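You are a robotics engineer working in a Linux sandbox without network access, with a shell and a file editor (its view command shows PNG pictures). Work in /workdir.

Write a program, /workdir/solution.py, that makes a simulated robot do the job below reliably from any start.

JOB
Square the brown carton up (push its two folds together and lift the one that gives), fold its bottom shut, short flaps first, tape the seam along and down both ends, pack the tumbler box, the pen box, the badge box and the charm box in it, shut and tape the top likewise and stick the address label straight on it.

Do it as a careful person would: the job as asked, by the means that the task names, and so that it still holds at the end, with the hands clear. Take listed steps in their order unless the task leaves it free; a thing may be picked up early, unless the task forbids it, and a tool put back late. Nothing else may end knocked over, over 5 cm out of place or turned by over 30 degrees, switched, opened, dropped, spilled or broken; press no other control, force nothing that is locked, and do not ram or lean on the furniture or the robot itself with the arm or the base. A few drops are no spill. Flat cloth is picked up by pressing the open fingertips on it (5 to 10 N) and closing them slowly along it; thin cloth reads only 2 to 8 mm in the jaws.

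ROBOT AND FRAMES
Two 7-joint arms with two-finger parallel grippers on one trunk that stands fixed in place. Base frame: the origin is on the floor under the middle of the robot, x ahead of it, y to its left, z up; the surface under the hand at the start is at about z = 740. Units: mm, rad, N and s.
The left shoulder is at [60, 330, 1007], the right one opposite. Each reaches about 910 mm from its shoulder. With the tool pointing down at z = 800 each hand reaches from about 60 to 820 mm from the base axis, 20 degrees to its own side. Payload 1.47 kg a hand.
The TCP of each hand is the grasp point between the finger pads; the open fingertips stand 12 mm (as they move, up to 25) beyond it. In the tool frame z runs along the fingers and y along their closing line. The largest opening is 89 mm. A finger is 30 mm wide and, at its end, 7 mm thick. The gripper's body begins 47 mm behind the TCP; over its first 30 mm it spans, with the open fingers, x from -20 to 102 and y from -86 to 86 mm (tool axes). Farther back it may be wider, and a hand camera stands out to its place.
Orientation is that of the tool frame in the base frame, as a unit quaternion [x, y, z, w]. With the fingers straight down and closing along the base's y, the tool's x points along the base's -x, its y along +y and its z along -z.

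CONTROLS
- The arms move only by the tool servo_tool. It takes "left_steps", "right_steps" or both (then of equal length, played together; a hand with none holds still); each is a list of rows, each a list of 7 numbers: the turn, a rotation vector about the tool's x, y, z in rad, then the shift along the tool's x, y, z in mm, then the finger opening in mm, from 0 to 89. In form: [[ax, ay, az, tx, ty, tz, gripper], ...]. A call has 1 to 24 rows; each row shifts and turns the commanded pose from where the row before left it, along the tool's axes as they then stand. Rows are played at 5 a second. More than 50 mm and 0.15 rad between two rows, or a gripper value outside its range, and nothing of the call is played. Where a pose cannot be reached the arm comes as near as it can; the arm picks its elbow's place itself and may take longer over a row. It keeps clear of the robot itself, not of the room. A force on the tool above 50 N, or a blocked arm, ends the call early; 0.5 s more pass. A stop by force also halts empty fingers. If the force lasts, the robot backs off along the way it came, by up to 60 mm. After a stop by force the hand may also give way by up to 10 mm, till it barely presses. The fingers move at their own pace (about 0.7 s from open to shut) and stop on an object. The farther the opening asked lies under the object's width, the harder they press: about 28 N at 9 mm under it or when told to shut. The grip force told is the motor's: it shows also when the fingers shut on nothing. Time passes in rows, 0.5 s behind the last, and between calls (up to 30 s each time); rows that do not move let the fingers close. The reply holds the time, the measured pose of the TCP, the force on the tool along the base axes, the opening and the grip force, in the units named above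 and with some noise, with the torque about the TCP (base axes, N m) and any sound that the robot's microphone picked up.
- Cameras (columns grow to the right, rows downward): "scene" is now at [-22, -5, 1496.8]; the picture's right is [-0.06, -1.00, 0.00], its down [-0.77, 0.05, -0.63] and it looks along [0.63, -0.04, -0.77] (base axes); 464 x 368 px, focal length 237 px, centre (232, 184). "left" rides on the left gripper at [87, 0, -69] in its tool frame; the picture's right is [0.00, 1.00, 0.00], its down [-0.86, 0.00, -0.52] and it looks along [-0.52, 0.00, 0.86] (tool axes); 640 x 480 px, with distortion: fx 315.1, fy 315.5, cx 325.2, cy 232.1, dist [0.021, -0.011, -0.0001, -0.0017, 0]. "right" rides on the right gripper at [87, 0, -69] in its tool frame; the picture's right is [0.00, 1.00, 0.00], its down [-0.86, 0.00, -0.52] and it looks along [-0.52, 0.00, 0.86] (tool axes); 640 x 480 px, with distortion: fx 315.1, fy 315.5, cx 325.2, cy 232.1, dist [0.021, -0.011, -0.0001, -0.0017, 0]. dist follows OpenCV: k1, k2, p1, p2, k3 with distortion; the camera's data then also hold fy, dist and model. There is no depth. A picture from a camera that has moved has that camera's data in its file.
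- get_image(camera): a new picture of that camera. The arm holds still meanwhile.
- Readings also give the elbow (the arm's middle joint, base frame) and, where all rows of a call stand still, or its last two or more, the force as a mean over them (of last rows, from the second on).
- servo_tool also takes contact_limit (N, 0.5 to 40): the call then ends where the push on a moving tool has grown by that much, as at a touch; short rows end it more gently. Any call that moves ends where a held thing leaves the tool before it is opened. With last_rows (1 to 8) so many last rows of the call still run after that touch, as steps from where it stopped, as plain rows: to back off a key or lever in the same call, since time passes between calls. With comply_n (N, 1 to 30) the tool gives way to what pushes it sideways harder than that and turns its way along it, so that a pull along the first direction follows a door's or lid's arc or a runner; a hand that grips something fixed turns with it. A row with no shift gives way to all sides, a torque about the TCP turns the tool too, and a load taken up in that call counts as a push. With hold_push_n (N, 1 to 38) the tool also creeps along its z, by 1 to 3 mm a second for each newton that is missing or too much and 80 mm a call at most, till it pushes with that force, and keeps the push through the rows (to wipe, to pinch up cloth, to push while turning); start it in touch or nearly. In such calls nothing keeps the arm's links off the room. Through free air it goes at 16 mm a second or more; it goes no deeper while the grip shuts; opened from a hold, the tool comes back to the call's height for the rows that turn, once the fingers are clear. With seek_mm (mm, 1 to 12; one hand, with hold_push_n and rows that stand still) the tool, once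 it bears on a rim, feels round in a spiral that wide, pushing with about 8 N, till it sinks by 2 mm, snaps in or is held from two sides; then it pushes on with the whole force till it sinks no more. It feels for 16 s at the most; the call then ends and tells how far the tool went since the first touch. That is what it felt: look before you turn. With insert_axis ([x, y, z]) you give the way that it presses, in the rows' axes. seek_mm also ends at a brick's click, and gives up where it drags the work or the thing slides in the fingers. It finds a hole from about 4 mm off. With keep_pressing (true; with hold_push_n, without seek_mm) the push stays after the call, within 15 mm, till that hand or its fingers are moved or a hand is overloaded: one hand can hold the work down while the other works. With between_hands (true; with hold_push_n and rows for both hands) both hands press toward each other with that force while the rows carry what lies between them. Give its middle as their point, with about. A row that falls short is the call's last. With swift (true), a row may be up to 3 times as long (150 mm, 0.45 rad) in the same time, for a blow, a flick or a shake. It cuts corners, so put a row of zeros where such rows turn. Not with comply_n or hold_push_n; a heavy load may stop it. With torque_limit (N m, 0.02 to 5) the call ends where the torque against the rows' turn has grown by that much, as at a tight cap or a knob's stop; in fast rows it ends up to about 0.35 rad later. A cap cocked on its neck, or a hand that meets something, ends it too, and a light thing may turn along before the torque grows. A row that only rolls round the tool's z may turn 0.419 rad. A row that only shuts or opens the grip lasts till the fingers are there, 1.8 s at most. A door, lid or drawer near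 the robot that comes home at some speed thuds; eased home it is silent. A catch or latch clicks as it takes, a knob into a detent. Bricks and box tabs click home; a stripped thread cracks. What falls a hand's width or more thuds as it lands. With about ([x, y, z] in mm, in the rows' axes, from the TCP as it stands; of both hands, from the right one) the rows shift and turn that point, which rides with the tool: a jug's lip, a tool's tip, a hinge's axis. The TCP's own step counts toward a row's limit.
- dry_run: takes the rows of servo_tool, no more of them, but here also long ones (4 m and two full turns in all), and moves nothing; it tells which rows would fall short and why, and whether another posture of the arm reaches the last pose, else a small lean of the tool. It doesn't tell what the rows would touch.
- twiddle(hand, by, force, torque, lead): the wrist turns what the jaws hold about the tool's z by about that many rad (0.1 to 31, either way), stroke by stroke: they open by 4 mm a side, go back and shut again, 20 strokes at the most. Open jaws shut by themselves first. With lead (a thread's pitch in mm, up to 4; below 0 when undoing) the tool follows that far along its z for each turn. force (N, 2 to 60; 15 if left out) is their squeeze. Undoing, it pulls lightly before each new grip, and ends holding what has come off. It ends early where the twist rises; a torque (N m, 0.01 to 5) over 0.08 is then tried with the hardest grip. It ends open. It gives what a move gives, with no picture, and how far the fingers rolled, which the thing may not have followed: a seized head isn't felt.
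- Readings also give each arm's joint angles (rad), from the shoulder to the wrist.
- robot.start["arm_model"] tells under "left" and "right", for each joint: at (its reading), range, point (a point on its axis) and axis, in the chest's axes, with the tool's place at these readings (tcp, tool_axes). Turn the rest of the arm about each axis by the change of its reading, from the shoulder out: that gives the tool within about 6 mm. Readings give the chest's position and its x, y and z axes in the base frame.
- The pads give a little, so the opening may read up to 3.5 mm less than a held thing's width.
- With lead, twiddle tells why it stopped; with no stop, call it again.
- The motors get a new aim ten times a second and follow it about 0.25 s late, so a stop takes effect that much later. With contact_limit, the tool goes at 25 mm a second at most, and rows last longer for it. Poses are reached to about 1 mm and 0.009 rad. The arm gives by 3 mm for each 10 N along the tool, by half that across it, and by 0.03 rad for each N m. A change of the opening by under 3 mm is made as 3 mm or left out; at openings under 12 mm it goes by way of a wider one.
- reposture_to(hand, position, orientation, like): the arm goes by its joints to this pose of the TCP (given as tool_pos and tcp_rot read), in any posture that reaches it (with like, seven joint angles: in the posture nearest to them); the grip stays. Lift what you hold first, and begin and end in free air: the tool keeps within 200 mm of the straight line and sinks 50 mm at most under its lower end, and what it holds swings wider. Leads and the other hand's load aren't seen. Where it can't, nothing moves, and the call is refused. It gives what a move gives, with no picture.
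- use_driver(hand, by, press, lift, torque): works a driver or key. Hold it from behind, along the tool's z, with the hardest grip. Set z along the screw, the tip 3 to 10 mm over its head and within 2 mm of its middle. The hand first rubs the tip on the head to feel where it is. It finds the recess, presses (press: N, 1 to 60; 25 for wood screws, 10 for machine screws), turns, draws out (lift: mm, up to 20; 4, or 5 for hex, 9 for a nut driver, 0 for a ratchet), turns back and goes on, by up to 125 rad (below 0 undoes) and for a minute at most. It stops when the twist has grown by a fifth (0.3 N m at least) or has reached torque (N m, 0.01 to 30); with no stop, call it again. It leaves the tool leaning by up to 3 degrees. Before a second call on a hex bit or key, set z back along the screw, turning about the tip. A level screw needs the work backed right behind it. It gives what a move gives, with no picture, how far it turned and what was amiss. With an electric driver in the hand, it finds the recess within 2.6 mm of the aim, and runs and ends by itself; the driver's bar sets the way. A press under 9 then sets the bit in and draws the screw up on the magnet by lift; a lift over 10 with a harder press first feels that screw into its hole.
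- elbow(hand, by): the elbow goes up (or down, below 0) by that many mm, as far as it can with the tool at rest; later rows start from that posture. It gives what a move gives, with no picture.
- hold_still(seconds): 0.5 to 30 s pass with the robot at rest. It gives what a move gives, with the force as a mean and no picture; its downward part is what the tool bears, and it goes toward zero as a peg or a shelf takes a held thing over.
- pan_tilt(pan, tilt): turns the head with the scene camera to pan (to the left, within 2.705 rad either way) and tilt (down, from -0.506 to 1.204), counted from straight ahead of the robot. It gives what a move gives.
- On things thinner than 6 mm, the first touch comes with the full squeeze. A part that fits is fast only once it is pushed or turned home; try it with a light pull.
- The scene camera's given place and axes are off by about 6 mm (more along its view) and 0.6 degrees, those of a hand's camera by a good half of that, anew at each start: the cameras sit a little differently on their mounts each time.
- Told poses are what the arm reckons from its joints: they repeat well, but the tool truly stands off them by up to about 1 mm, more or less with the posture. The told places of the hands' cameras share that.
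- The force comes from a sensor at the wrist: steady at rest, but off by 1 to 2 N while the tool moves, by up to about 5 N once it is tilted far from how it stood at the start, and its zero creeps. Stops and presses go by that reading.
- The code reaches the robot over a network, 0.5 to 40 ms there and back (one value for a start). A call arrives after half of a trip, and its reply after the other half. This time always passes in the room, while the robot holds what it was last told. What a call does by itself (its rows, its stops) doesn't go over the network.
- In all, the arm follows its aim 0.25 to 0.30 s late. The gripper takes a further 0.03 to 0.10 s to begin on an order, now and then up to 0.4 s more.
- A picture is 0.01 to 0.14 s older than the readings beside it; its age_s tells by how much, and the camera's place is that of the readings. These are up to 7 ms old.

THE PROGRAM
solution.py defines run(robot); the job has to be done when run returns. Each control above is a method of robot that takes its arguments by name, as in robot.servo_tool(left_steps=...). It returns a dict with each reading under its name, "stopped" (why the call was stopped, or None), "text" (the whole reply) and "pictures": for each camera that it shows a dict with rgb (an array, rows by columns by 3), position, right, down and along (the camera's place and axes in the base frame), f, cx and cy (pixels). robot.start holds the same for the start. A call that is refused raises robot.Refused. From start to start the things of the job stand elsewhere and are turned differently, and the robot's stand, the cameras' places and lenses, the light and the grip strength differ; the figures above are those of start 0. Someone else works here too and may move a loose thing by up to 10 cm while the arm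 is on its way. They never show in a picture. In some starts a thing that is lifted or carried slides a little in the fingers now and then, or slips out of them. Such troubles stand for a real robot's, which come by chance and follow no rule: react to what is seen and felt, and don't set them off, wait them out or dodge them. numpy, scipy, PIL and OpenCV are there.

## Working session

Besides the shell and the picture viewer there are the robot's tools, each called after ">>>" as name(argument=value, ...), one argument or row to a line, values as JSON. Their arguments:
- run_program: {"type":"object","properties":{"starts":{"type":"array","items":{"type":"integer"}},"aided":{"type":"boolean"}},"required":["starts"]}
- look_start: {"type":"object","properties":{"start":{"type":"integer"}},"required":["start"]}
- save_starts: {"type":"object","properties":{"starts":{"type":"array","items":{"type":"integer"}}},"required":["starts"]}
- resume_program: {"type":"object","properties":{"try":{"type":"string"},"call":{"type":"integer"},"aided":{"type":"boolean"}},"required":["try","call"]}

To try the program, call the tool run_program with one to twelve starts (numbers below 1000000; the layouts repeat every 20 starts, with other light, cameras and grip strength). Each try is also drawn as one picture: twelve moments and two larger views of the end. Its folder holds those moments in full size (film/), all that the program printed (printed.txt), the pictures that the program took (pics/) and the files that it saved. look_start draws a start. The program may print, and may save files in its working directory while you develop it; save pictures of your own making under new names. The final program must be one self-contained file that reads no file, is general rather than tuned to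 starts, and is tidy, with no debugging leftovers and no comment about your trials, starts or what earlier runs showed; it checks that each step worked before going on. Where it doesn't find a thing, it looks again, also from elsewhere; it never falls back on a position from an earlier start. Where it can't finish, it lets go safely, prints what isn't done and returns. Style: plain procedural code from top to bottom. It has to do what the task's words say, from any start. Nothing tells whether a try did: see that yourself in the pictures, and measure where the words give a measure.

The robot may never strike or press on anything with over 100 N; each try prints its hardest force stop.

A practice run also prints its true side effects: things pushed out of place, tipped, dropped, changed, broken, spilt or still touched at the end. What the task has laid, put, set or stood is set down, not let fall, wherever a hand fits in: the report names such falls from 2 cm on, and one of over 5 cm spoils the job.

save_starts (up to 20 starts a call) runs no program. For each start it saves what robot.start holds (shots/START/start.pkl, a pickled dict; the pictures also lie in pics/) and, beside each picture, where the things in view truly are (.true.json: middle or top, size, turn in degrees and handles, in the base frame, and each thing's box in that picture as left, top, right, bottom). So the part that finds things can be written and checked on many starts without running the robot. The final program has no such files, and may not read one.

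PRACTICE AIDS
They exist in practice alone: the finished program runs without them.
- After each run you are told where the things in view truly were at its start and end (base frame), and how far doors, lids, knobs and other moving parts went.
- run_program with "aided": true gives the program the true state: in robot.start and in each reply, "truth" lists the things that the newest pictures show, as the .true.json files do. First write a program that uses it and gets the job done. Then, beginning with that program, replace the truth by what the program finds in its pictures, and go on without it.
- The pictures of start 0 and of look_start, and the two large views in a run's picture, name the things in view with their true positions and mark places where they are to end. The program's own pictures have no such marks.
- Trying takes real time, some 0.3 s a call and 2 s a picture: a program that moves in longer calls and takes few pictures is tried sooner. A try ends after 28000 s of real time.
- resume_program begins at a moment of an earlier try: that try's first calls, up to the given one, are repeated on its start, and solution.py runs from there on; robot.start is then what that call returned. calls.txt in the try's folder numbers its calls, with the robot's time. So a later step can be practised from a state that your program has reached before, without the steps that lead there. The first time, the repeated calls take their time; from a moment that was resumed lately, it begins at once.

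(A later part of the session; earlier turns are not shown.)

View /workdir/tmp/m.png

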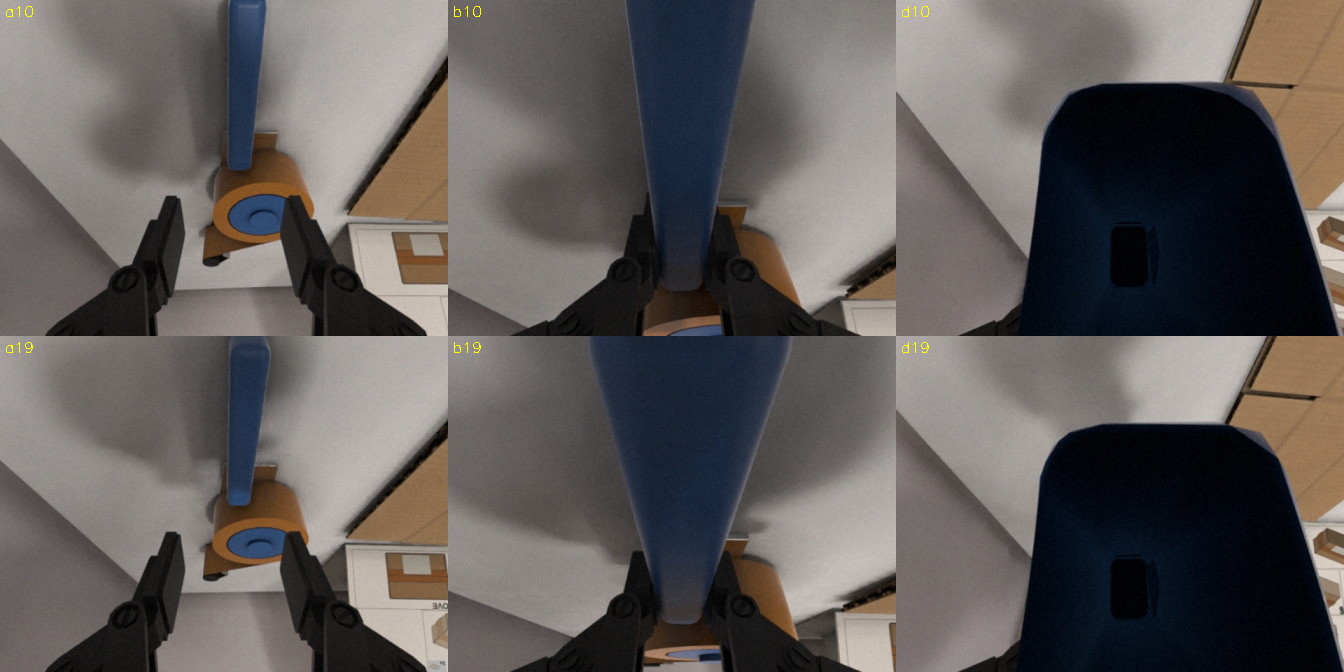

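```bash
cd /workdir; wc -l src/*.py; cat src/p1_motion.py
```

```text
   81 src/d0_debug.py
  454 src/p1_motion.py
  143 src/p2_vision.py
  147 src/p3_find.py
  251 src/p4_boxes.py
  323 src/p5_carton.py
  266 src/p6_tape.py
   80 src/p7_label.py
   38 src/p8_run.py
   32 src/t1.py
   24 src/undefined.py
 1839 total
"""Makes up the order carton, packs it, tapes it and labels it.

Units are mm, N, s and degrees (joints in rad). A pose is (place of the TCP, tool axes, finger opening).
A step that cannot be finished raises RuntimeError with the reason.
"""
import itertools

import cv2
import numpy as np
from scipy.spatial.transform import Rotation

X, Y, Z = np.eye(3)
HANDS = ('left', 'right')
SIDE = {'left': 1, 'right': -1}
TABLE = 740
EASY_POSTURE = np.array([0.6, -0.3, -0.4, 2.0, -0.2, 1.3, 0.0])
PARTS = {'gun': [((-88, -16), (135, 24, 48)), ((35, 10), (100, 100, 60)), ((110, -35), (100, 50, 60))],
         'label block': [((0, 0), (58, 96, 90)), ((0, 0), (117, 78, 92)), ((0, 0), (76, 116, 12))]}

state = {}      # the robot, its last readings and what each hand was last told
things = {}     # name -> upright block on the table: place 'at', heading 'turn' and 'size'


# ---------------------------------------------------------------- geometry

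def sin(angle):
    return np.sin(np.radians(angle))


def cos(angle):
    return np.cos(np.radians(angle))


def unit(vector):
    return np.asarray(vector, float) / np.linalg.norm(vector)


def heading(angle):
    return np.array([cos(angle), sin(angle), 0.0])


def bearing(vector):
    return np.degrees(np.arctan2(vector[1], vector[0]))


def wrap(angle, period=360):
    return (angle + period / 2) % period - period / 2


def spin(axis, angle):
    return Rotation.from_rotvec(unit(axis) * np.radians(angle)).as_matrix()


def frame(along, camera_side):
    """Tool axes with the fingers along one direction and the camera toward another."""
    z = unit(along)
    x = unit(camera_side - z * (camera_side @ z))
    return np.column_stack([x, np.cross(z, x), z])


def point(place, height):
    return np.array([place[0], place[1], height], float)


def block(place, turn, size):
    return {'at': point(place, TABLE), 'turn': turn, 'size': np.array(size, float)}


def finger_length(opening):
    """How far the fingertips stand beyond the TCP."""
    return np.interp(opening, [0, 30, 45, 60, 75, 89], [25, 24.3, 23, 21, 17.5, 12])


def tips_at(place, axes, opening):
    return place - finger_length(opening) * axes[:, 2], axes, opening


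def tips_on(place, normal, axes, opening):
    """The pose in which the fingertips, their middle over a place, just touch a face with that normal."""
    stand_off = 15 * abs(normal @ axes[:, 0]) + (7 + opening / 2) * abs(normal @ axes[:, 1])
    return tips_at(place + stand_off * normal, axes, opening)


def shifted(pose, by):
    return (pose[0] + by, *pose[1:])


def opened(pose, opening):
    return pose[0], pose[1], opening


def between(start, goal, count):
    turn = Rotation.from_matrix(start[1].T @ goal[1]).as_rotvec()
    return [(start[0] + (goal[0] - start[0]) * k / count,
             start[1] @ Rotation.from_rotvec(turn * k / count).as_matrix(), goal[2]) for k in range(1, count + 1)]


def apart(one, other):
    """Distance and angle between two poses."""
    return np.linalg.norm(one[0] - other[0]), np.degrees(Rotation.from_matrix(one[1].T @ other[1]).magnitude())


def rows_needed(start, goal, step, twist):
    distance, angle = apart(start, goal)
    return int(max(distance / step, angle / twist)) + 1


def filled_in(path):
    poses = [path[0]]
    for start, goal in zip(path, path[1:]):
        poses += between(start, goal, rows_needed(start, goal, 40, 8))
    return poses


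# ---------------------------------------------------------------- room to move

def hand_points(opening, load=()):
    """Points on the skin of the hand and of what it carries, in tool axes."""
    tip, half = finger_length(opening), opening / 2
    parts = [((-15, 15), (half, half + 8), (tip - 22, tip)), ((-15, 15), (half, half + 16), (tip - 42, tip - 22)),
             ((-15, 15), (0, half + 42), (-47, -33)), ((-30, 30), (0, 52), (-150, -47)),
             ((30, 105), (0, 16), (-95, -62)), ((-58, -30), (0, 25), (-115, -80)), ((-40, 40), (0, 40), (-285, -150))]
    points = []
    for part in parts:
        ticks = [np.linspace(low, high, int((high - low) / 28) + 2) for low, high in part]
        points.append(np.stack(np.meshgrid(*ticks), -1).reshape(-1, 3))
    points = np.vstack(points)
    return np.vstack([points, points * [1, -1, 1], np.reshape(load, (-1, 3))])


def gaps(points, blocks):
    """The distance of each point from the nearest block, below 0 inside."""
    nearest = np.full(points.shape[:-1], 999.0)
    for thing in blocks:
        along, offset = heading(thing['turn']), points - thing['at']
        outside = np.stack([abs(offset @ along) - thing['size'][0] / 2,
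                            abs(offset @ np.cross(Z, along)) - thing['size'][1] / 2, offset[..., 2] - thing['size'][2]])
        nearest = np.minimum(nearest, np.linalg.norm(np.maximum(outside, 0), axis=0) + np.minimum(outside.max(0), 0))
    return nearest


def parts_of(name, thing):
    return [block(thing['at'] + spin(Z, thing['turn']) @ point(middle, 0), thing['turn'], size)
            for middle, size in PARTS.get(name, [((0, 0), thing['size'])])]


def others(*names):
    return state['fixtures'] + [part for name, thing in things.items() if name not in names for part in parts_of(name, thing)]


def swept(poses, load=()):
    return np.vstack([place + hand_points(opening, load) @ axes.T for place, axes, opening in poses])


def points_of(thing):
    """Points all through a block."""
    ticks = [np.linspace(-side / 2, side / 2, int(side / 25) + 2) for side in thing['size']]
    local = np.stack(np.meshgrid(*ticks), -1).reshape(-1, 3) + thing['size'][2] / 2 * Z
    return thing['at'] + local @ spin(Z, thing['turn']).T


def clearance(poses, blocks, load=()):
    return gaps(swept(poses, load), blocks).min()


# ---------------------------------------------------------------- the arms' joints

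def arm_chain(hand, postures):
    """Tool place, tool axes, joint places and joint axes for each row of joint angles."""
    model = state['model'][hand]
    axes, origin = np.tile(np.eye(3), (len(postures), 1, 1)), np.tile(state['chest'], (len(postures), 1))
    places, directions = [], []
    for axis, place, angle in zip(model['axis'], model['point'], (postures - model['at']).T[:, :, None, None]):
        places.append(axes @ place + origin)
        directions.append(axes @ axis)
        skew = np.cross(np.eye(3), unit(axis))
        axes = axes @ (np.eye(3) + np.sin(angle) * skew + (1 - np.cos(angle)) * (skew @ skew))
        origin = places[-1] - axes @ place
    return axes @ model['tcp'] + origin, axes @ model['tool_axes'].T, np.stack(places, 1), np.stack(directions, 1)


def solve_arm(hand, pose, postures, rounds):
    """Draws each posture to the pose by the least change; gives the postures, their misses and joint places."""
    limits = state['model'][hand]['range']
    for _ in range(rounds):
        place, axes, joints, directions = arm_chain(hand, postures)
        error = np.c_[(pose[0] - place) / 300, np.cross(axes, pose[1], axisa=1, axisb=0).sum(1) / 2]
        jacobian = np.concatenate([np.cross(directions, place[:, None] - joints) / 300, directions], 2)
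        normal = jacobian.transpose(0, 2, 1) @ jacobian + 1e-3 * np.eye(6)
        change = (jacobian @ np.linalg.solve(normal, error[..., None]))[..., 0]
        change *= np.minimum(1, 0.4 / (1e-9 + abs(change).max(1)))[:, None]
        postures = np.clip(postures + change, *limits.T)
    place, axes, joints, _ = arm_chain(hand, postures)
    return postures, np.linalg.norm(pose[0] - place, axis=1) + 100 * np.linalg.norm(axes - pose[1], axis=(1, 2)), joints


def ease(hand, postures, path):
    """How well the arm follows a path from each posture: about its least margin to a joint limit, in rad."""
    low, high = state['model'][hand]['range'].T
    score = np.full(len(postures), 0.5)
    for pose in filled_in(path):
        after, miss, joints = solve_arm(hand, pose, postures, 3)
        forearm = np.linspace(joints[:, 3], joints[:, 5], 5)
        score = np.min([score, np.minimum(after - low, high - after).min(1) - np.maximum(0, miss - 2) / 10,
                        0.9 - abs(after - postures).max(1), (joints[:, 3, 2] - 880) / 300,
                        (gaps(forearm, others()).min(0) - 50) / 100], axis=0)
        postures = after
    return score


def postures_for(hand, path, count=120):
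    """Postures at the start of a path, each with its ease."""
    seeds = np.random.default_rng(0).uniform(-1, 1, (count, 7)) * [1.2, 0.8, 1.2, 0.6, 2.8, 1.5, 2.8]
    postures, miss, _ = solve_arm(hand, path[0], EASY_POSTURE + seeds, 30)
    postures = postures[miss < 2]
    return postures, ease(hand, postures, path) if len(postures) else np.zeros(0)


def reachable(hand, path, margin=0.15):
    if any(stretch(hand, pose) > 730 for pose in path):
        return False
    return max(postures_for(hand, path, 60)[1], default=0) > margin


def shoulder(hand):
    return state['chest'] + state['model'][hand]['point'][0]


def stretch(hand, pose):
    """The distance of the wrist from the shoulder."""
    return np.linalg.norm(pose[0] - 247 * pose[1][:, 2] - shoulder(hand))


# ---------------------------------------------------------------- readings and moves

def note(reply):
    state['readings'].update(reply)
    return reply


def reading(hand, name):
    return np.array(state['readings'][hand + '_' + name], float)


def measured(hand):
    return reading(hand, 'tool_pos'), Rotation.from_quat(reading(hand, 'tcp_rot')).as_matrix(), state['aim'][hand][2]


def aim(hand):
    return state['aim'][hand]


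def force(hand):
    return reading(hand, 'contact_force')


def wait(seconds):
    note(state['robot'].hold_still(seconds=seconds))


def begin(robot):
    state.update(robot=robot, readings=dict(robot.start), chest=np.array(robot.start['chest position'], float),
                 aim={hand: (None, None, 89) for hand in HANDS}, load={hand: () for hand in HANDS}, sounds=[], fixtures=[],
                 camera_error={hand: np.zeros(3) for hand in HANDS},
                 white={camera: white_of(shot) for camera, shot in robot.start['pictures'].items()})
    things.clear()
    state['model'] = {hand: {key: np.array(value, float) for key, value in robot.start['arm_model'][hand].items()}
                      for hand in HANDS}
    state['aim'] = {hand: measured(hand) for hand in HANDS}


def rows_of(poses):
    return [np.r_[Rotation.from_matrix(a[1].T @ b[1]).as_rotvec(), a[1].T @ (b[0] - a[0]), b[2]].tolist()
            for a, b in zip(poses, poses[1:])]


def can_follow(paths):
    """Asks the robot whether the arms, as they stand, get along their paths without meeting a limit or each other."""
    rows = {hand + '_steps': rows_of([aim(hand), *path]) for hand, path in paths.items()}
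    return 'fall short' not in state['robot'].dry_run(**rows)['text']


def move(paths, step=40, twist=7.5, **limits):
    """Takes one hand or both through their lists of poses. Gives why it was stopped, or None."""
    poses = {hand: [aim(hand)] for hand in paths}
    for goals in zip(*paths.values()):
        count = max(rows_needed(poses[hand][-1], goal, step, twist) for hand, goal in zip(paths, goals))
        for hand, goal in zip(paths, goals):
            poses[hand] += between(poses[hand][-1], goal, count)
    for first in range(0, min(map(len, poses.values())) - 1, 24):
        rows = {}
        for hand in paths:
            part = poses[hand][first:first + 25]
            rows[hand + '_steps'] = rows_of(part)
            state['aim'][hand] = part[-1]
        reply = note(state['robot'].servo_tool(**rows, **limits))
        state['sounds'].append(reply['text'].partition('heard')[2])
        if reply['stopped']:
            state['aim'] = {hand: measured(hand) for hand in HANDS}
            return reply['stopped']
        for hand in paths:
            distance, angle = apart(aim(hand), measured(hand))
            if max(distance, 2 * angle) > 10 + 3 * np.linalg.norm(force(hand)):
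                state['aim'][hand] = measured(hand)
                return 'the %s arm fell short' % hand
    return None


def go(hand, *path, **options):
    return move({hand: path}, **options)


def insist(stopped):
    if stopped:
        raise RuntimeError('a move was stopped: ' + stopped)


def both(pose_of, *stages, **options):
    """Moves both hands through the same stages; pose_of(hand, *stage) is a hand's pose at a stage."""
    return move({hand: [pose_of(hand, *stage) for stage in stages] for hand in HANDS}, **options)


def bear_down(hand, pose, newtons):
    """Presses down at a pose with that force; gives how far above the pose the hand stays."""
    depth = 0
    for _ in range(7):
        go(hand, shifted(pose, -depth * Z), step=8)
        missing = newtons - force(hand)[2]
        if abs(missing) < 2:
            break
        depth += np.clip(0.6 * missing, -7, 7)
    return measured(hand)[0][2] - pose[0][2]


def back_off(hand, *path):
    """A move away from a touch; the first call may end where the touch ends."""
    if go(hand, path[0], step=15):
        go(hand, path[0], step=15)
    return go(hand, *path)


def set_jaws(hand, opening):
    if go(hand, opened(aim(hand), opening)):
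        go(hand, opened(aim(hand), opening))


def raised(hand, pose, height):
    """The pose lifted to a height, and drawn toward the shoulder as far as the arm's length demands."""
    pose = shifted(pose, max(0, height - pose[0][2]) * Z)
    for _ in range(40):
        if stretch(hand, pose) > 670:
            pose = shifted(pose, 10 * unit(point(shoulder(hand) - pose[0] + 247 * pose[1][:, 2], 0)))
    return pose


def way_over(hand, start, goal):
    """The lowest way from one pose to another that keeps the hand and its load off everything."""
    load = state['load'][hand]
    room = min(25, clearance([start, goal], others(), load) - 2)
    way = [start, goal]
    for height in range(880, 1240, 50):
        if clearance(filled_in(way), others(), load) >= room:
            break
        way = [start, raised(hand, start, height), opened(raised(hand, goal, height), goal[2]), goal]
    return way


def swing_room(hand, posture):
    """The hand's least clearance while the joints turn evenly to a posture."""
    places, axes, _, _ = arm_chain(hand, np.linspace(reading(hand, 'joint angles'), posture, 16))
    return clearance([(place, axis, 89) for place, axis in zip(places, axes)], others(), state['load'][hand])


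def swing(hand, posture, halvings=2):
    """Turns the joints evenly to a posture, in halves where the robot refuses the whole swing."""
    place, axes, _, _ = arm_chain(hand, posture[None])
    try:
        note(state['robot'].reposture_to(hand=hand, position=place[0].tolist(), like=posture.tolist(),
                                         orientation=Rotation.from_matrix(axes[0]).as_quat().tolist()))
    except state['robot'].Refused:
        halfway = (reading(hand, 'joint angles') + posture) / 2
        return halvings > 0 and swing(hand, halfway, halvings - 1) and swing(hand, posture, halvings - 1)
    state['aim'][hand] = measured(hand)
    return True


def swing_to(hand, path, tried):
    """Turns the arm by its joints to the start of a path, into a posture not yet tried that can follow the rest."""
    room = min(35, swing_room(hand, reading(hand, 'joint angles')) - 3)
    postures, scores = postures_for(hand, path)
    costs = (0.03 * abs(postures - reading(hand, 'joint angles')).sum(1) + 0.05 * abs(postures - EASY_POSTURE)[:, :4].sum(1)
             - scores)
    refused = []
    for posture in [postures[index] for index in np.argsort(costs) if scores[index] > 0.05]:
        if any(abs(posture - other).max() < 0.5 for other in tried + refused) or swing_room(hand, posture) < room:
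            continue
        if swing(hand, posture):
            tried.append(posture)
            return True
        refused.append(posture)
        if len(refused) > 3:
            break
    return False


def change_posture(hand, path, tried):
    """High above the table, swings the arm into a posture from which it can follow the path, and goes to its start."""
    reach_of_load = np.linalg.norm(np.reshape(state['load'][hand], (-1, 3)), axis=1).max(initial=0)
    height = TABLE + 100 + max(170, things['carton']['size'][2] if 'carton' in things else 0, reach_of_load)
    if aim(hand)[0][2] < height - 30:
        go(hand, raised(hand, aim(hand), height))
    home = (np.array([380, 400 * SIDE[hand], height]), *path[0][1:])
    places = [home, path[0]] if reach_of_load else [path[0], home]
    for toward in (0, 90, -90):
        for entry in [raised(hand, pose, height + more) for more in (0, 150) for pose in places]:
            way = way_over(hand, entry, path[0])
            if swing_to(hand, way + path[1:], tried):
                return go(hand, *way)
        swing_to(hand, [(home[0] + 130 * Z, frame(X - Z, heading(toward)), 89)], [])
    return 'the %s arm has no posture for its next move' % hand


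def travel(hand, *path):
    """Brings the hand through free air to the first pose of a path, in a posture that can follow the rest.

    Gives why it was stopped, or None.
    """
    path, stopped = list(path), 'short'
    way = way_over(hand, aim(hand), path[0])
    here = reading(hand, 'joint angles')[None]
    if ease(hand, here, way + path[1:])[0] > 0.12:
        stopped = go(hand, *way[1:])
        if not stopped and ease(hand, reading(hand, 'joint angles')[None], path)[0] < 0.08:
            stopped = 'short'
    tried = []
    for _ in range(2):
        if stopped and 'short' in stopped:
            stopped = change_posture(hand, path, tried)
    return stopped


def raise_elbow(hand):
    note(state['robot'].elbow(hand=hand, by=300))


def bring_both(pose_of, *stages):
    for hand in HANDS:
        insist(travel(hand, *[pose_of(hand, *stage) for stage in stages]))


def park(hand):
    """Takes the hand to its own side, out of the other's way and out of the head camera's view."""
    place = np.array([330, 520 * SIDE[hand] - 60, 1020.0])
    travel(hand, (place, frame(-Z + 0.4 * X, heading(-60 * SIDE[hand])), aim(hand)[2]))
```

```bash
cd /workdir; cat src/p6_tape.py
```

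```text
# ---------------------------------------------------------------- taping

GUN_TILT = 8        # between the fingers and the normal of the gun's side
ROLLER = 11         # its radius
PUSH = 10           # on the roller


def gun_pose(roller, ahead, up):
    """The hand on the gun's handle, from the roller's place, the way that the gun points, and the side of its roll."""
    side, (slide, droop) = np.cross(ahead, up), state['gun slip']
    tilt = GUN_TILT + droop
    return roller - (187 + slide) * ahead + 33.5 * up + side, frame(ahead * sin(tilt) - side * cos(tilt), ahead), 0


def hub_in_hand():
    """Distance and direction of the roll's hub from the grip, in the plane in which the gun can slip between the pads."""
    view, (place, axes, _) = picture('right'), measured('right')
    plane = axes @ spin(Y, -GUN_TILT) @ spin(X, 90)
    view.update(place=(view['place'] - place) @ plane, matrix=view['matrix'] @ plane)
    hub = np.array([[35 * cos(angle), 0, 29 + 35 * sin(angle)] for angle in range(0, 360, 10)])
    evidence = cv2.GaussianBlur(2 * coloured(view, 'gun').astype(np.float32) - 1, (0, 0), 2)
    _, at, _ = fit(view, evidence, [(hub, 1)], np.array([79, -25.5, 0]), 0, first=8, last=0.25)
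    return np.array([np.linalg.norm(at), bearing(at)])


def resting_gun_pose(gun):
    ahead, up = heading(gun['turn']), heading(gun['turn'] + 90)
    return gun_pose(gun['at'] + 141.5 * ahead - 50.5 * up + 31.5 * Z, ahead, up)


def carrying_pose():
    """The gun still on its side, high up to the right of the carton."""
    return gun_pose(np.array([640, -600, 1020]), X, Y)


def taping_pose(along, height, angle):
    """The roller at a place over the seam, with the gun at an angle to the seam."""
    seam = heading(things['carton']['turn'])
    return gun_pose(in_carton(along, 0, height), -seam * cos(angle) - Z * sin(angle), Z * cos(angle) - seam * sin(angle))


def hovering_pose(top, angle):
    """The gun well above the right end of the carton, turned about the grip."""
    return taping_pose(-170 - 190 * cos(angle + 10), top + 260 - 190 * sin(angle + 10), angle)


def taping_stages(top):
    """The roller's way up the right end, along the seam and down the left end: place, height, gun angle, face's slope.

    The gun points into each face, since a push across it would pry the jaws open.
    """
    end = LENGTH / 2 + ROLLER
    return ([(-end, top - depth, 143, 180) for depth in (48, 34, 20, 8)]
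            + [(along, top + ROLLER, np.interp(along, [-120, 0, 120], [108, 88, 50]), 90) for along in range(-118, 113, 23)]
            + [(end, top - depth, 12, 0) for depth in (6, 20, 34, 48)])


def approach_path(top):
    along, height, angle, _ = taping_stages(top)[0]
    return [hovering_pose(top, angle), taping_pose(along - 30, top + 30, angle), taping_pose(along - 30, height, angle)]


def leaving_path(top, along, height, angle):
    """Off the face that the roller is on, and up."""
    away = np.sign(along) * (height < top)
    return [taping_pose(along + 18 * away, height + 15 * (not away), angle), taping_pose(along + 25 * away, top + 90, angle)]


def stroke_path(top):
    stages = [stage[:3] for stage in taping_stages(top)]
    return approach_path(top) + [taping_pose(*stage) for stage in stages] + leaving_path(top, *stages[-1])


def take_gun():
    """Grips the gun by its handle and lifts it."""
    state['gun slip'] = 0, 0
    for _ in range(4):
        find('gun')
        rest = resting_gun_pose(things['gun'])
        ready = opened(over(rest), 56)
        insist(travel('right', ready, rest, raised('right', rest, 1000), carrying_pose()))
        found = spot(picture('right'), 'gun')
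        if not found or np.linalg.norm(found['at'] - things['gun']['at']) > 20:
            continue
        if not (go('right', opened(over(rest, 40), 56), step=25) or go('right', opened(rest, 56), contact_limit=8)):
            set_jaws('right', 0)
            state['hub'] = hub_in_hand()
            state.setdefault('gun home', things['gun'])
            if holds('right', 23) and not go('right', shifted(rest, 50 * Z), step=8) and holds('right', 23):
                body = np.vstack([points_of(part) for part in parts_of('gun', things.pop('gun'))])
                state['load']['right'] = (body - rest[0]) @ rest[1]
                return
        set_jaws('right', 56)
        back_off('right', ready)
    raise RuntimeError('the tape gun could not be picked up')


def lay_gun_down():
    """Lays the gun where it was taken from, if it is still in the hand."""
    state['gun slip'] = 0, 0
    rest = resting_gun_pose(state['gun home'])
    if holds('right', 23):
        above = [raised('right', rest, 1000), shifted(rest, 60 * Z)]
        stopped = travel('right', *above, rest, over(rest)) or go('right', above[1], step=30)
        insist(holds('right', 23) and stopped)
    if holds('right', 23):
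        lower('right', rest)
    release('right', 56)
    things['gun'] = state['gun home']
    back_off('right', raised('right', over(aim('right')), 900))


def keep_gun_at_home():
    """Looks whether the gun lies where it belongs, and brings it there if it slipped from the hand."""
    for _ in range(3):
        find('gun')
        gun, home = things['gun'], state['gun home']
        if np.linalg.norm(gun['at'] - home['at']) < 25 and abs(wrap(gun['turn'] - home['turn'])) < 15:
            return state.pop('gun home')
        take_gun()
        lay_gun_down()
    raise RuntimeError('the tape gun could not be put back')


def holding_pose(top):
    return tips_on(in_carton(75, 66, top), Z, pitched(heading(things['carton']['turn'] - 40), 35), 0)


def bridge_flaps(top):
    """The left fingertips press both long flaps shut, one on each side of the seam."""
    seam = heading(things['carton']['turn'])
    path = [tips_on(in_carton(70, 0, top + height), Z, pitched(seam, pitch), 76)
            for height, pitch in ((85, 60), (0, 60), (-5, 48), (-8, 35))]
    insist(travel('left', *path, holding_pose(top), shifted(holding_pose(top), 120 * Z)))
    insist(go('left', *path[1:], step=7, twist=4))
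    if bear_down('left', shifted(path[-1], 8 * Z), 23) > 7:
        raise RuntimeError('the flaps do not lie flat')


def hold_beside_seam(top):
    """The left fingertips leave the seam to the gun and hold the carton down by its far flap."""
    pose = holding_pose(top)
    back_off('left', shifted(aim('left'), 35 * Z))
    insist(go('left', opened(shifted(pose, 35 * Z), 76), shifted(pose, 25 * Z)))
    bear_down('left', pose, 22)


def push_on(normal):
    return (force('right') - state['tare']) @ normal


def roll(stages, extra):
    """Rolls along one face with an even push. Gives the depth, beyond the arm's give, that this took."""
    seam = heading(things['carton']['turn'])
    for along, height, angle, slope in stages:
        normal = seam * cos(slope) + Z * sin(slope)
        give = 0.7 + 1.1 * sin(angle + 10 - slope) ** 2       # mm per N
        state['roller at'] = along, height, angle
        for _ in range(5):
            insist(go('right', shifted(taping_pose(along, height, angle), -(PUSH * give + extra) * normal), step=6, twist=3))
            missing = PUSH - push_on(normal)
            if reading('right', 'width') > 23.5:
                missing = min(missing, 0)
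            extra = np.clip(extra + 0.7 * missing * give, -10, 20)
            if missing < 1.5:
                break
    return extra


def round_corner(along, height, angle):
    """Carries the last push on toward an edge, so that the roller goes over it by itself."""
    pressed = aim('right')[0] - taping_pose(*state['roller at'])[0]
    state['roller at'] = along, height, angle
    insist(go('right', shifted(taping_pose(along, height, angle), pressed), step=4, twist=3))


def measure_slip():
    state['gun slip'] = hub_in_hand() - state['hub']


def poise_gun(top):
    """Brings the gun over the right end, in a posture in which the arm can make the whole stroke."""
    insist(go('right', raised('right', aim('right'), 1000), carrying_pose(), step=30))
    measure_slip()
    insist(travel('right', *[hovering_pose(top, angle) for angle in TARE_ANGLES], *stroke_path(top)))
    tares = []
    for angle in TARE_ANGLES:       # the force's zero changes with the hand's tilt
        insist(go('right', hovering_pose(top, angle)))
        wait(0.5)
        tares.append(force('right'))
    state['tares'] = np.array(tares)
    tried = []
    for _ in range(5):
        measure_slip()
        if can_follow('right', stroke_path(top)):
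            return
        insist(change_posture('right', stroke_path(top), tried))
    measure_slip()


def run_tape(top):
    stages = taping_stages(top)
    insist(go('right', *approach_path(top), step=25))
    roll(stages[:4], -8)
    for height in range(2, 30, 5):
        round_corner(stages[0][0], top + height, 135)
        if push_on(-heading(things['carton']['turn'])) < 4:
            break
    extra = roll(stages[4:10], 1)
    hold_beside_seam(top)
    roll(stages[10:-4], extra)
    round_corner(LENGTH / 2 + 6, top + ROLLER, 32)
    roll(stages[-4:], 3)


def lift_gun(top):
    """Draws the gun off the carton, which cuts the tape."""
    if 'roller at' in state:
        along, height, angle = state.pop('roller at')
        if back_off('right', *leaving_path(top, along, height, angle)):
            go('right', shifted(aim('right'), 120 * Z))
        go('right', taping_pose(along / 3, top + 110, (angle + 60) / 2), hovering_pose(top, 60))


def tape_share(view, places):
    """The share of these places in line with the seam at which the tape stands out from the card beside it."""
    across = heading(things['carton']['turn'] - 90)
    points = np.array([[place + offset * across for offset in (-12, -6, 6, 12, -56, -46, 46, 56)] for place in places])
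    saturation, value = (np.median(sample(view, view[key], points).reshape(-1, 2, 4), axis=2) for key in ('saturation', 'value'))
    return np.mean((saturation[:, 0] > saturation[:, 1] + 0.08) | (value[:, 0] > 1.25 * value[:, 1]))


def is_taped(top):
    """Looks at the seam and at both ends."""
    size = (LENGTH, WIDTH, top - TABLE)
    state['carton forms'] = [(size, [(cuboid(size), 1), (cuboid((LENGTH - 20, 56, 0), foot=size[2]), 0)])]
    if tape_share(find_carton(), [in_carton(along, 0, top) for along in range(-110, 111, 10)]) < 0.7:
        things['carton']['size'][2] += 60
        return False
    for hand, aside in (('right', 85), ('left', -40)):
        tail = [in_carton(SIDE[hand] * LENGTH / 2, 0, top - depth) for depth in range(12, 41, 4)]
        if tape_share(look(hand, tail[-1], 260, 45, aside), tail) < 0.7:
            return False
    return True


def tape_seam(top):
    for _ in range(3):
        make_way('left', (in_carton(0, 0, top),))
        bridge_flaps(top)
        things['carton']['size'][2] = top - TABLE
        take_gun()
        try:
            poise_gun(top)
            run_tape(top)
        except RuntimeError as trouble:
            print('A stroke of tape was broken off: %s.' % trouble)
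        lift_gun(top)
        lay_gun_down()
        back_off('left', shifted(aim('left'), 100 * Z))
        keep_gun_at_home()
        if is_taped(top):
            return
    raise RuntimeError('the tape does not run along the seam and down both ends')
```

```bash
cd /workdir; cat src/p2_vision.py src/p3_find.py
```

```text
# ---------------------------------------------------------------- pictures

# Hue, hue tolerance and least and most saturation, after white balance.
COLOURS = {'carton': (32, 9, 0.27, 0.57), 'tape': (30, 9, 0.6, 0.9), 'gun': (217, 14, 0.3, 1),
           'tumbler box': (179, 14, 0.3, 1), 'pen box': (334, 20, 0.16, 0.7), 'badge box': (50, 8, 0.42, 1),
           'charm box': (267, 18, 0.2, 1)}
CAMERA_AT = np.array([87, 0, -69])


def white_of(shot):
    """The colour of the table and the arms, the brightest large things in a picture."""
    pixels = shot['rgb'].reshape(-1, 3).astype(float)
    weakest = pixels.min(1)
    low, high = np.percentile(weakest, [75, 95])
    return np.median(pixels[(weakest >= low) & (weakest <= high)], 0)


def picture(camera):
    shot = state['robot'].get_image(camera=camera)['pictures'][camera]
    lens = np.array([[shot['f'], 0, shot['cx']], [0, shot.get('fy', shot['f']), shot['cy']], [0, 0, 1]])
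    rgb = cv2.undistort(shot['rgb'], lens, np.array(shot.get('dist', np.zeros(5)), float))
    rgb = cv2.GaussianBlur((rgb / state['white'][camera]).astype(np.float32), (0, 0), 0.7)
    hue, saturation, value = cv2.split(cv2.cvtColor(rgb, cv2.COLOR_RGB2HSV))
    error = measured(camera)[1] @ state['camera_error'][camera] if camera in HANDS else 0
    return {'place': np.array(shot['position'], float) - error, 'hue': hue, 'saturation': saturation, 'value': value,
            'matrix': lens @ np.array([shot['right'], shot['down'], shot['along']], float)}


def project(view, points):
    image = (np.asarray(points, float) - view['place']) @ view['matrix'].T
    return image[..., :2] / np.maximum(image[..., 2:], 20)


def back_project(view, pixel, height):
    ray = np.linalg.solve(view['matrix'], [*pixel, 1])
    return view['place'] + ray * (height - view['place'][2]) / ray[2]


def sample(view, image, points):
    """The values of an image where these points show in it; 0 outside."""
    pixels = project(view, points).astype(np.float32).reshape(-1, np.shape(points)[-2], 2)
    return cv2.remap(image.astype(np.float32), pixels, None, cv2.INTER_LINEAR).reshape(np.shape(points)[:-1])


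def coloured(view, name):
    hue, tolerance, least, most = COLOURS[name]
    return ((abs(wrap(view['hue'] - hue)) < tolerance) & (view['saturation'] > least) & (view['saturation'] < most)
            & (view['value'] > 0.14))


def plain(view):
    return (view['saturation'] < 0.13) & (view['value'] > 0.42)


def evidence_of(view, name):
    """1 where a pixel has the thing's colour, -1 where it shows the background, 0 where it tells nothing."""
    lettering = np.ones((view['value'].shape[1] // 100 | 1,) * 2, np.uint8)
    if name == 'label block':
        dark = (view['value'] < 0.42) & (view['saturation'] < 0.35)
        member = cv2.morphologyEx(dark.astype(np.uint8), cv2.MORPH_OPEN, lettering) > 0
        for hand in HANDS:
            skin = swept([measured(hand)])
            skin = skin[(skin - view['place']) @ view['matrix'][2] > 40]
            member &= silhouette(view, [(skin, 1)], 0, 0) == 0 if len(skin) else True
        background = view['value'] > 0.42
    elif name == 'label':
        member, background = plain(view), coloured(view, 'carton') | coloured(view, 'tape')
    else:
        member = cv2.morphologyEx(coloured(view, name).astype(np.uint8), cv2.MORPH_CLOSE, lettering) > 0
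        background = plain(view) | coloured(view, 'carton')
    return member.astype(np.float32) - (background & ~member)


def cuboid(size, middle=(0, 0), foot=0):
    return np.array([[middle[0] + i * size[0] / 2, middle[1] + j * size[1] / 2, foot + k * size[2]]
                     for i in (-1, 1) for j in (-1, 1) for k in (0, 1)])


def silhouette(view, shape, at, turn):
    """A shape is a list of convex parts, each (corners, shade); shade 0 hides what was drawn before."""
    canvas = np.zeros(view['value'].shape, np.uint8)
    axes = np.array([heading(turn), heading(turn + 90), Z])
    for corners, shade in shape:
        pixels = np.clip(project(view, at + corners @ axes), -3000, 3000)
        cv2.fillConvexPoly(canvas, cv2.convexHull((16 * pixels).round().astype(np.int32)), shade, shift=4)
    return canvas


def fit(view, evidence, shape, at, turn, first=16, last=0.5):
    """Slides and turns a shape till it covers the most evidence; gives that sum, the place and the heading."""
    lever = np.linalg.norm(np.vstack([corners for corners, _ in shape])[:, :2], axis=1).max()
    moves = [(i, j, k) for i in (0, -1, 1) for j in (0, -1, 1) for k in (0, -1, 1)]
    step = first
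    while True:
        tries = [(at + step * (i * heading(turn) + j * heading(turn + 90)), turn + np.degrees(k * step / lever))
                 for i, j, k in moves]
        masks = [silhouette(view, shape, *placing) for placing in tries]
        sums = [cv2.mean(evidence, mask)[0] * cv2.countNonZero(mask) for mask in masks]
        best = int(np.argmax(sums))
        at, turn = tries[best]
        if best == 0 and step <= last:
            return sums[0], at, turn
        step /= 1 if best else 2


def match(view, name, shapes, at, turns):
    """The best fit among shapes and headings near a place. Its 'seen' is the share of it that shows as it should."""
    evidence = evidence_of(view, name)
    soft = cv2.GaussianBlur(evidence, (0, 0), evidence.shape[1] / 450)
    rough = [(*fit(view, soft, shape, at, turn, last=4), index) for index, shape in enumerate(shapes) for turn in turns]
    _, at, turn, index = max(rough, key=lambda result: result[0])
    total, at, turn = fit(view, soft, shapes[index], at, turn, first=4)
    inside = evidence[silhouette(view, shapes[index], at, turn) > 0]
    pixels = project(view, at + shapes[index][0][0] @ [heading(turn), heading(turn + 90), Z])
    whole = ((pixels > -8) & (pixels < np.array(evidence.shape[::-1]) + 8)).all()
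    return {'at': at, 'turn': turn, 'shape': index, 'sum': total, 'whole': whole, 'seen': inside.mean() if inside.size else 0}


def blobs(view, name, height):
    """Where patches of a thing's colour lie on the work table, the largest first."""
    _, _, stats, middles = cv2.connectedComponentsWithStats((evidence_of(view, name) > 0).astype(np.uint8))
    order = [i for i in 1 + np.argsort(-stats[1:, cv2.CC_STAT_AREA]) if stats[i, cv2.CC_STAT_AREA] >= 8]
    places = [point(back_project(view, middles[i], TABLE + height), TABLE) for i in order]
    return [place for place in places if on_table(place)]


def on_table(place, margin=0):
    near, left = state['table']
    return near + margin < place[0] < near + 680 - margin and left - 1250 + margin < place[1] < left - margin


def find_table(view):
    """The x of the work table's near edge and the y of its left edge."""
    xs, ys = np.arange(120, 800, 4.0), np.arange(-300, 700, 4.0)
    grid = np.stack([*np.meshgrid(xs, ys, indexing='ij'), np.full((len(xs), len(ys)), TABLE)], -1)
    top = cv2.morphologyEx((sample(view, plain(view), grid) > 0.5).astype(np.uint8), cv2.MORPH_OPEN, np.ones((3, 3)))
    _, labels, stats, _ = cv2.connectedComponentsWithStats(top)
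    top = labels == 1 + np.argmax(stats[1:, cv2.CC_STAT_AREA])
    near = np.percentile([xs[column.argmax()] for column in top[:, (ys > -150) & (ys < 280)].T if column.any()], 30)
    left = np.median([ys[::-1][row.argmax()] for row in top[(xs > near + 20) & (xs < near + 300), ::-1] if row.any()])
    return near, left


# ---------------------------------------------------------------- finding things

BOXES = {'tumbler box': (160, 56, 56), 'pen box': (155, 32, 24), 'badge box': (56, 56, 30), 'charm box': (70, 48, 24)}
FLAT = (410, 272, 13)
LENGTH, WIDTH = 247, 177
LABEL = (114, 76)


def solid(size):
    return size, [(cuboid(size), 1)]


def forms_of(name):
    """The ways in which a thing can show, each a size and a shape."""
    if name == 'carton':
        return state['carton forms']
    if name == 'gun':
        hub = np.array([np.array([33.5, 12, 57]) + 36 * heading(angle) for angle in range(0, 360, 15)])
        return [((310, 126, 60), [(cuboid((123, 19, 31), (-87, -13), 16), 1), (hub, 1)])]
    if name == 'label block':
        return [((117, 104, 92), [(cuboid((58, 96, 89)), 1), (cuboid((76, 116, 12)), 1), (cuboid((117, 78, 0), foot=90), 0)])]
    a, b, c = BOXES[name]
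    return [solid(size) for size in dict.fromkeys([(a, b, c), (a, c, b), (b, c, a)])]


def spot(view, name):
    """The best match of a thing in a picture as a block, or None."""
    sizes, shapes = zip(*forms_of(name))
    turns = range(0, 360 if name == 'gun' else 180, 45)
    places = blobs(view, name, sizes[0][2] / 2)[:3 if name in ('gun', 'label block') else 1]
    matches = [match(view, name, shapes, place, turns) for place in places]
    matches = [found for found in matches if found['seen'] > 0.15 and on_table(found['at'])]
    if not matches:
        return None
    best = max(matches, key=lambda found: found['sum'] * found['seen'])
    return dict(block(best['at'], best['turn'], sizes[best['shape']]), form=best['shape'],
                clear=best['whole'] and best['seen'] > 0.7)


def viewpoint(target, distance, side, tilt):
    """The pose from which the hand's camera sees a target, a little above its picture's middle."""
    axes = frame(heading(side) * sin(tilt + 24) - Z * cos(tilt + 24), heading(side))
    return target - distance * (heading(side) * sin(tilt) - Z * cos(tilt)) - axes @ CAMERA_AT, axes, 89


def look(hand, target, distance, tilt=0, aside=0):
    """A picture from as near to that tilt as the arm and the things around allow."""
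    side = bearing(target - shoulder(hand)) + aside
    tilts = [*range(tilt, 60, 5), *range(tilt - 5, -30, -5)]
    poses = [viewpoint(target, distance + more, side, other) for more in (0, 80) for other in tilts]
    for pose in poses:
        if 300 < stretch(hand, pose) < 680 and clearance([pose], others()) > 30:
            make_way(hand, pose)
            travel(hand, pose)
            break
    return picture(hand)


def make_way(hand, *poses):
    """Parks the other hand if it is near these poses and not at work."""
    other = HANDS[hand == 'left']
    forearm = np.linspace(aim(other)[0], reading(other, 'elbow'), 6)
    near = min(np.linalg.norm(forearm - pose[0], axis=1).min() for pose in poses) < 400
    if near and np.linalg.norm(force(other)) < 5:
        park(other)


def nearer_hand(place):
    return 'left' if place[1] > -60 else 'right'


def search_places():
    near, left = state['table']
    return [np.array([near + x, left - y, TABLE]) for y in (230, 600, 970) for x in (400, 150)]


def find(name):
    """Looks where a thing was last, then where the head camera shows it, then all over the table."""
    height = forms_of(name)[0][0][2]
    distance, tilt = {'carton': (400 if height < 50 else 310, 0), 'label block': (280, 25)}.get(name, (330, 0))
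    for target in ([things[name]['at']] if name in things else []) + [None] + search_places():
        if target is None:
            found = spot(picture('scene'), name)
            if not found:
                continue
            target = found['at']
        for aside in (0, 0, 50, -50):
            view = look(nearer_hand(target), point(target, TABLE + height), distance, tilt, aside)
            found = spot(view, name)
            if not found:
                break
            things[name] = found
            if found['clear'] and np.linalg.norm(found['at'] - target) < 60:
                return view
            target = found['at']
    raise RuntimeError('the %s was not found' % name)


def find_flat_carton():
    """Its heading points to the fold that lies 170 mm from the slot in the upper layer."""
    state['carton forms'] = [solid(FLAT)]
    view = find('carton')
    carton = things['carton']
    along, across = heading(carton['turn']), heading(carton['turn'] + 90)
    lines = np.array([[carton['at'] + 12 * Z + a * along + b * across for b in np.r_[-128:-58:4, 58:128:4]]
                      for a in np.r_[-47:-22, 23:48]])
    light = sample(view, view['value'], lines).mean(1).reshape(2, -1)
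    darkness = 1 - light.min(1) / np.median(light, axis=1)
    carton['turn'] = 90 + wrap(carton['turn'] + 180 * (darkness[0] > darkness[1]) - 90)


def true_up_camera():
    """Two looks at the carton from opposite sides tell how far the right camera sits off its given place."""
    carton, places = things['carton'], []
    for aside in (90, -90):
        found = spot(look('right', carton['at'] + carton['size'][2] * Z, 300, 0, aside), 'carton')
        places += [found['at']] if found and found['clear'] else []
    if len(places) == 2 and np.linalg.norm(places[1] - places[0]) < 25:
        state['camera_error']['right'] += measured('right')[1].T @ (places[1] - places[0]) / 2
        carton['at'] = np.mean(places, axis=0)


def survey():
    """Finds the table and all that stands on it."""
    for hand in HANDS:
        park(hand)
    view = picture('scene')
    near, left = state['table'] = find_table(view)
    state['fixtures'] = [block((near + 660 + step / 2, left - 620), 0, (400 - step, 460, 45 + 1.4 * step))
                         for step in range(0, 170, 32)]       # the poster that leans at the back
    state['carton forms'] = [solid(FLAT)]
    for name in ('carton', 'gun', 'label block', *BOXES):
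        found = spot(view, name)
        if found:
            things[name] = found
    find('gun')
    find_flat_carton()
    find('label block')
    view = look('left', np.array([near + 290, left - 280, TABLE]), 430)
    for name in BOXES:
        found = spot(view, name)
        if found and found['clear']:
            things[name] = found
        else:
            find(name)
```

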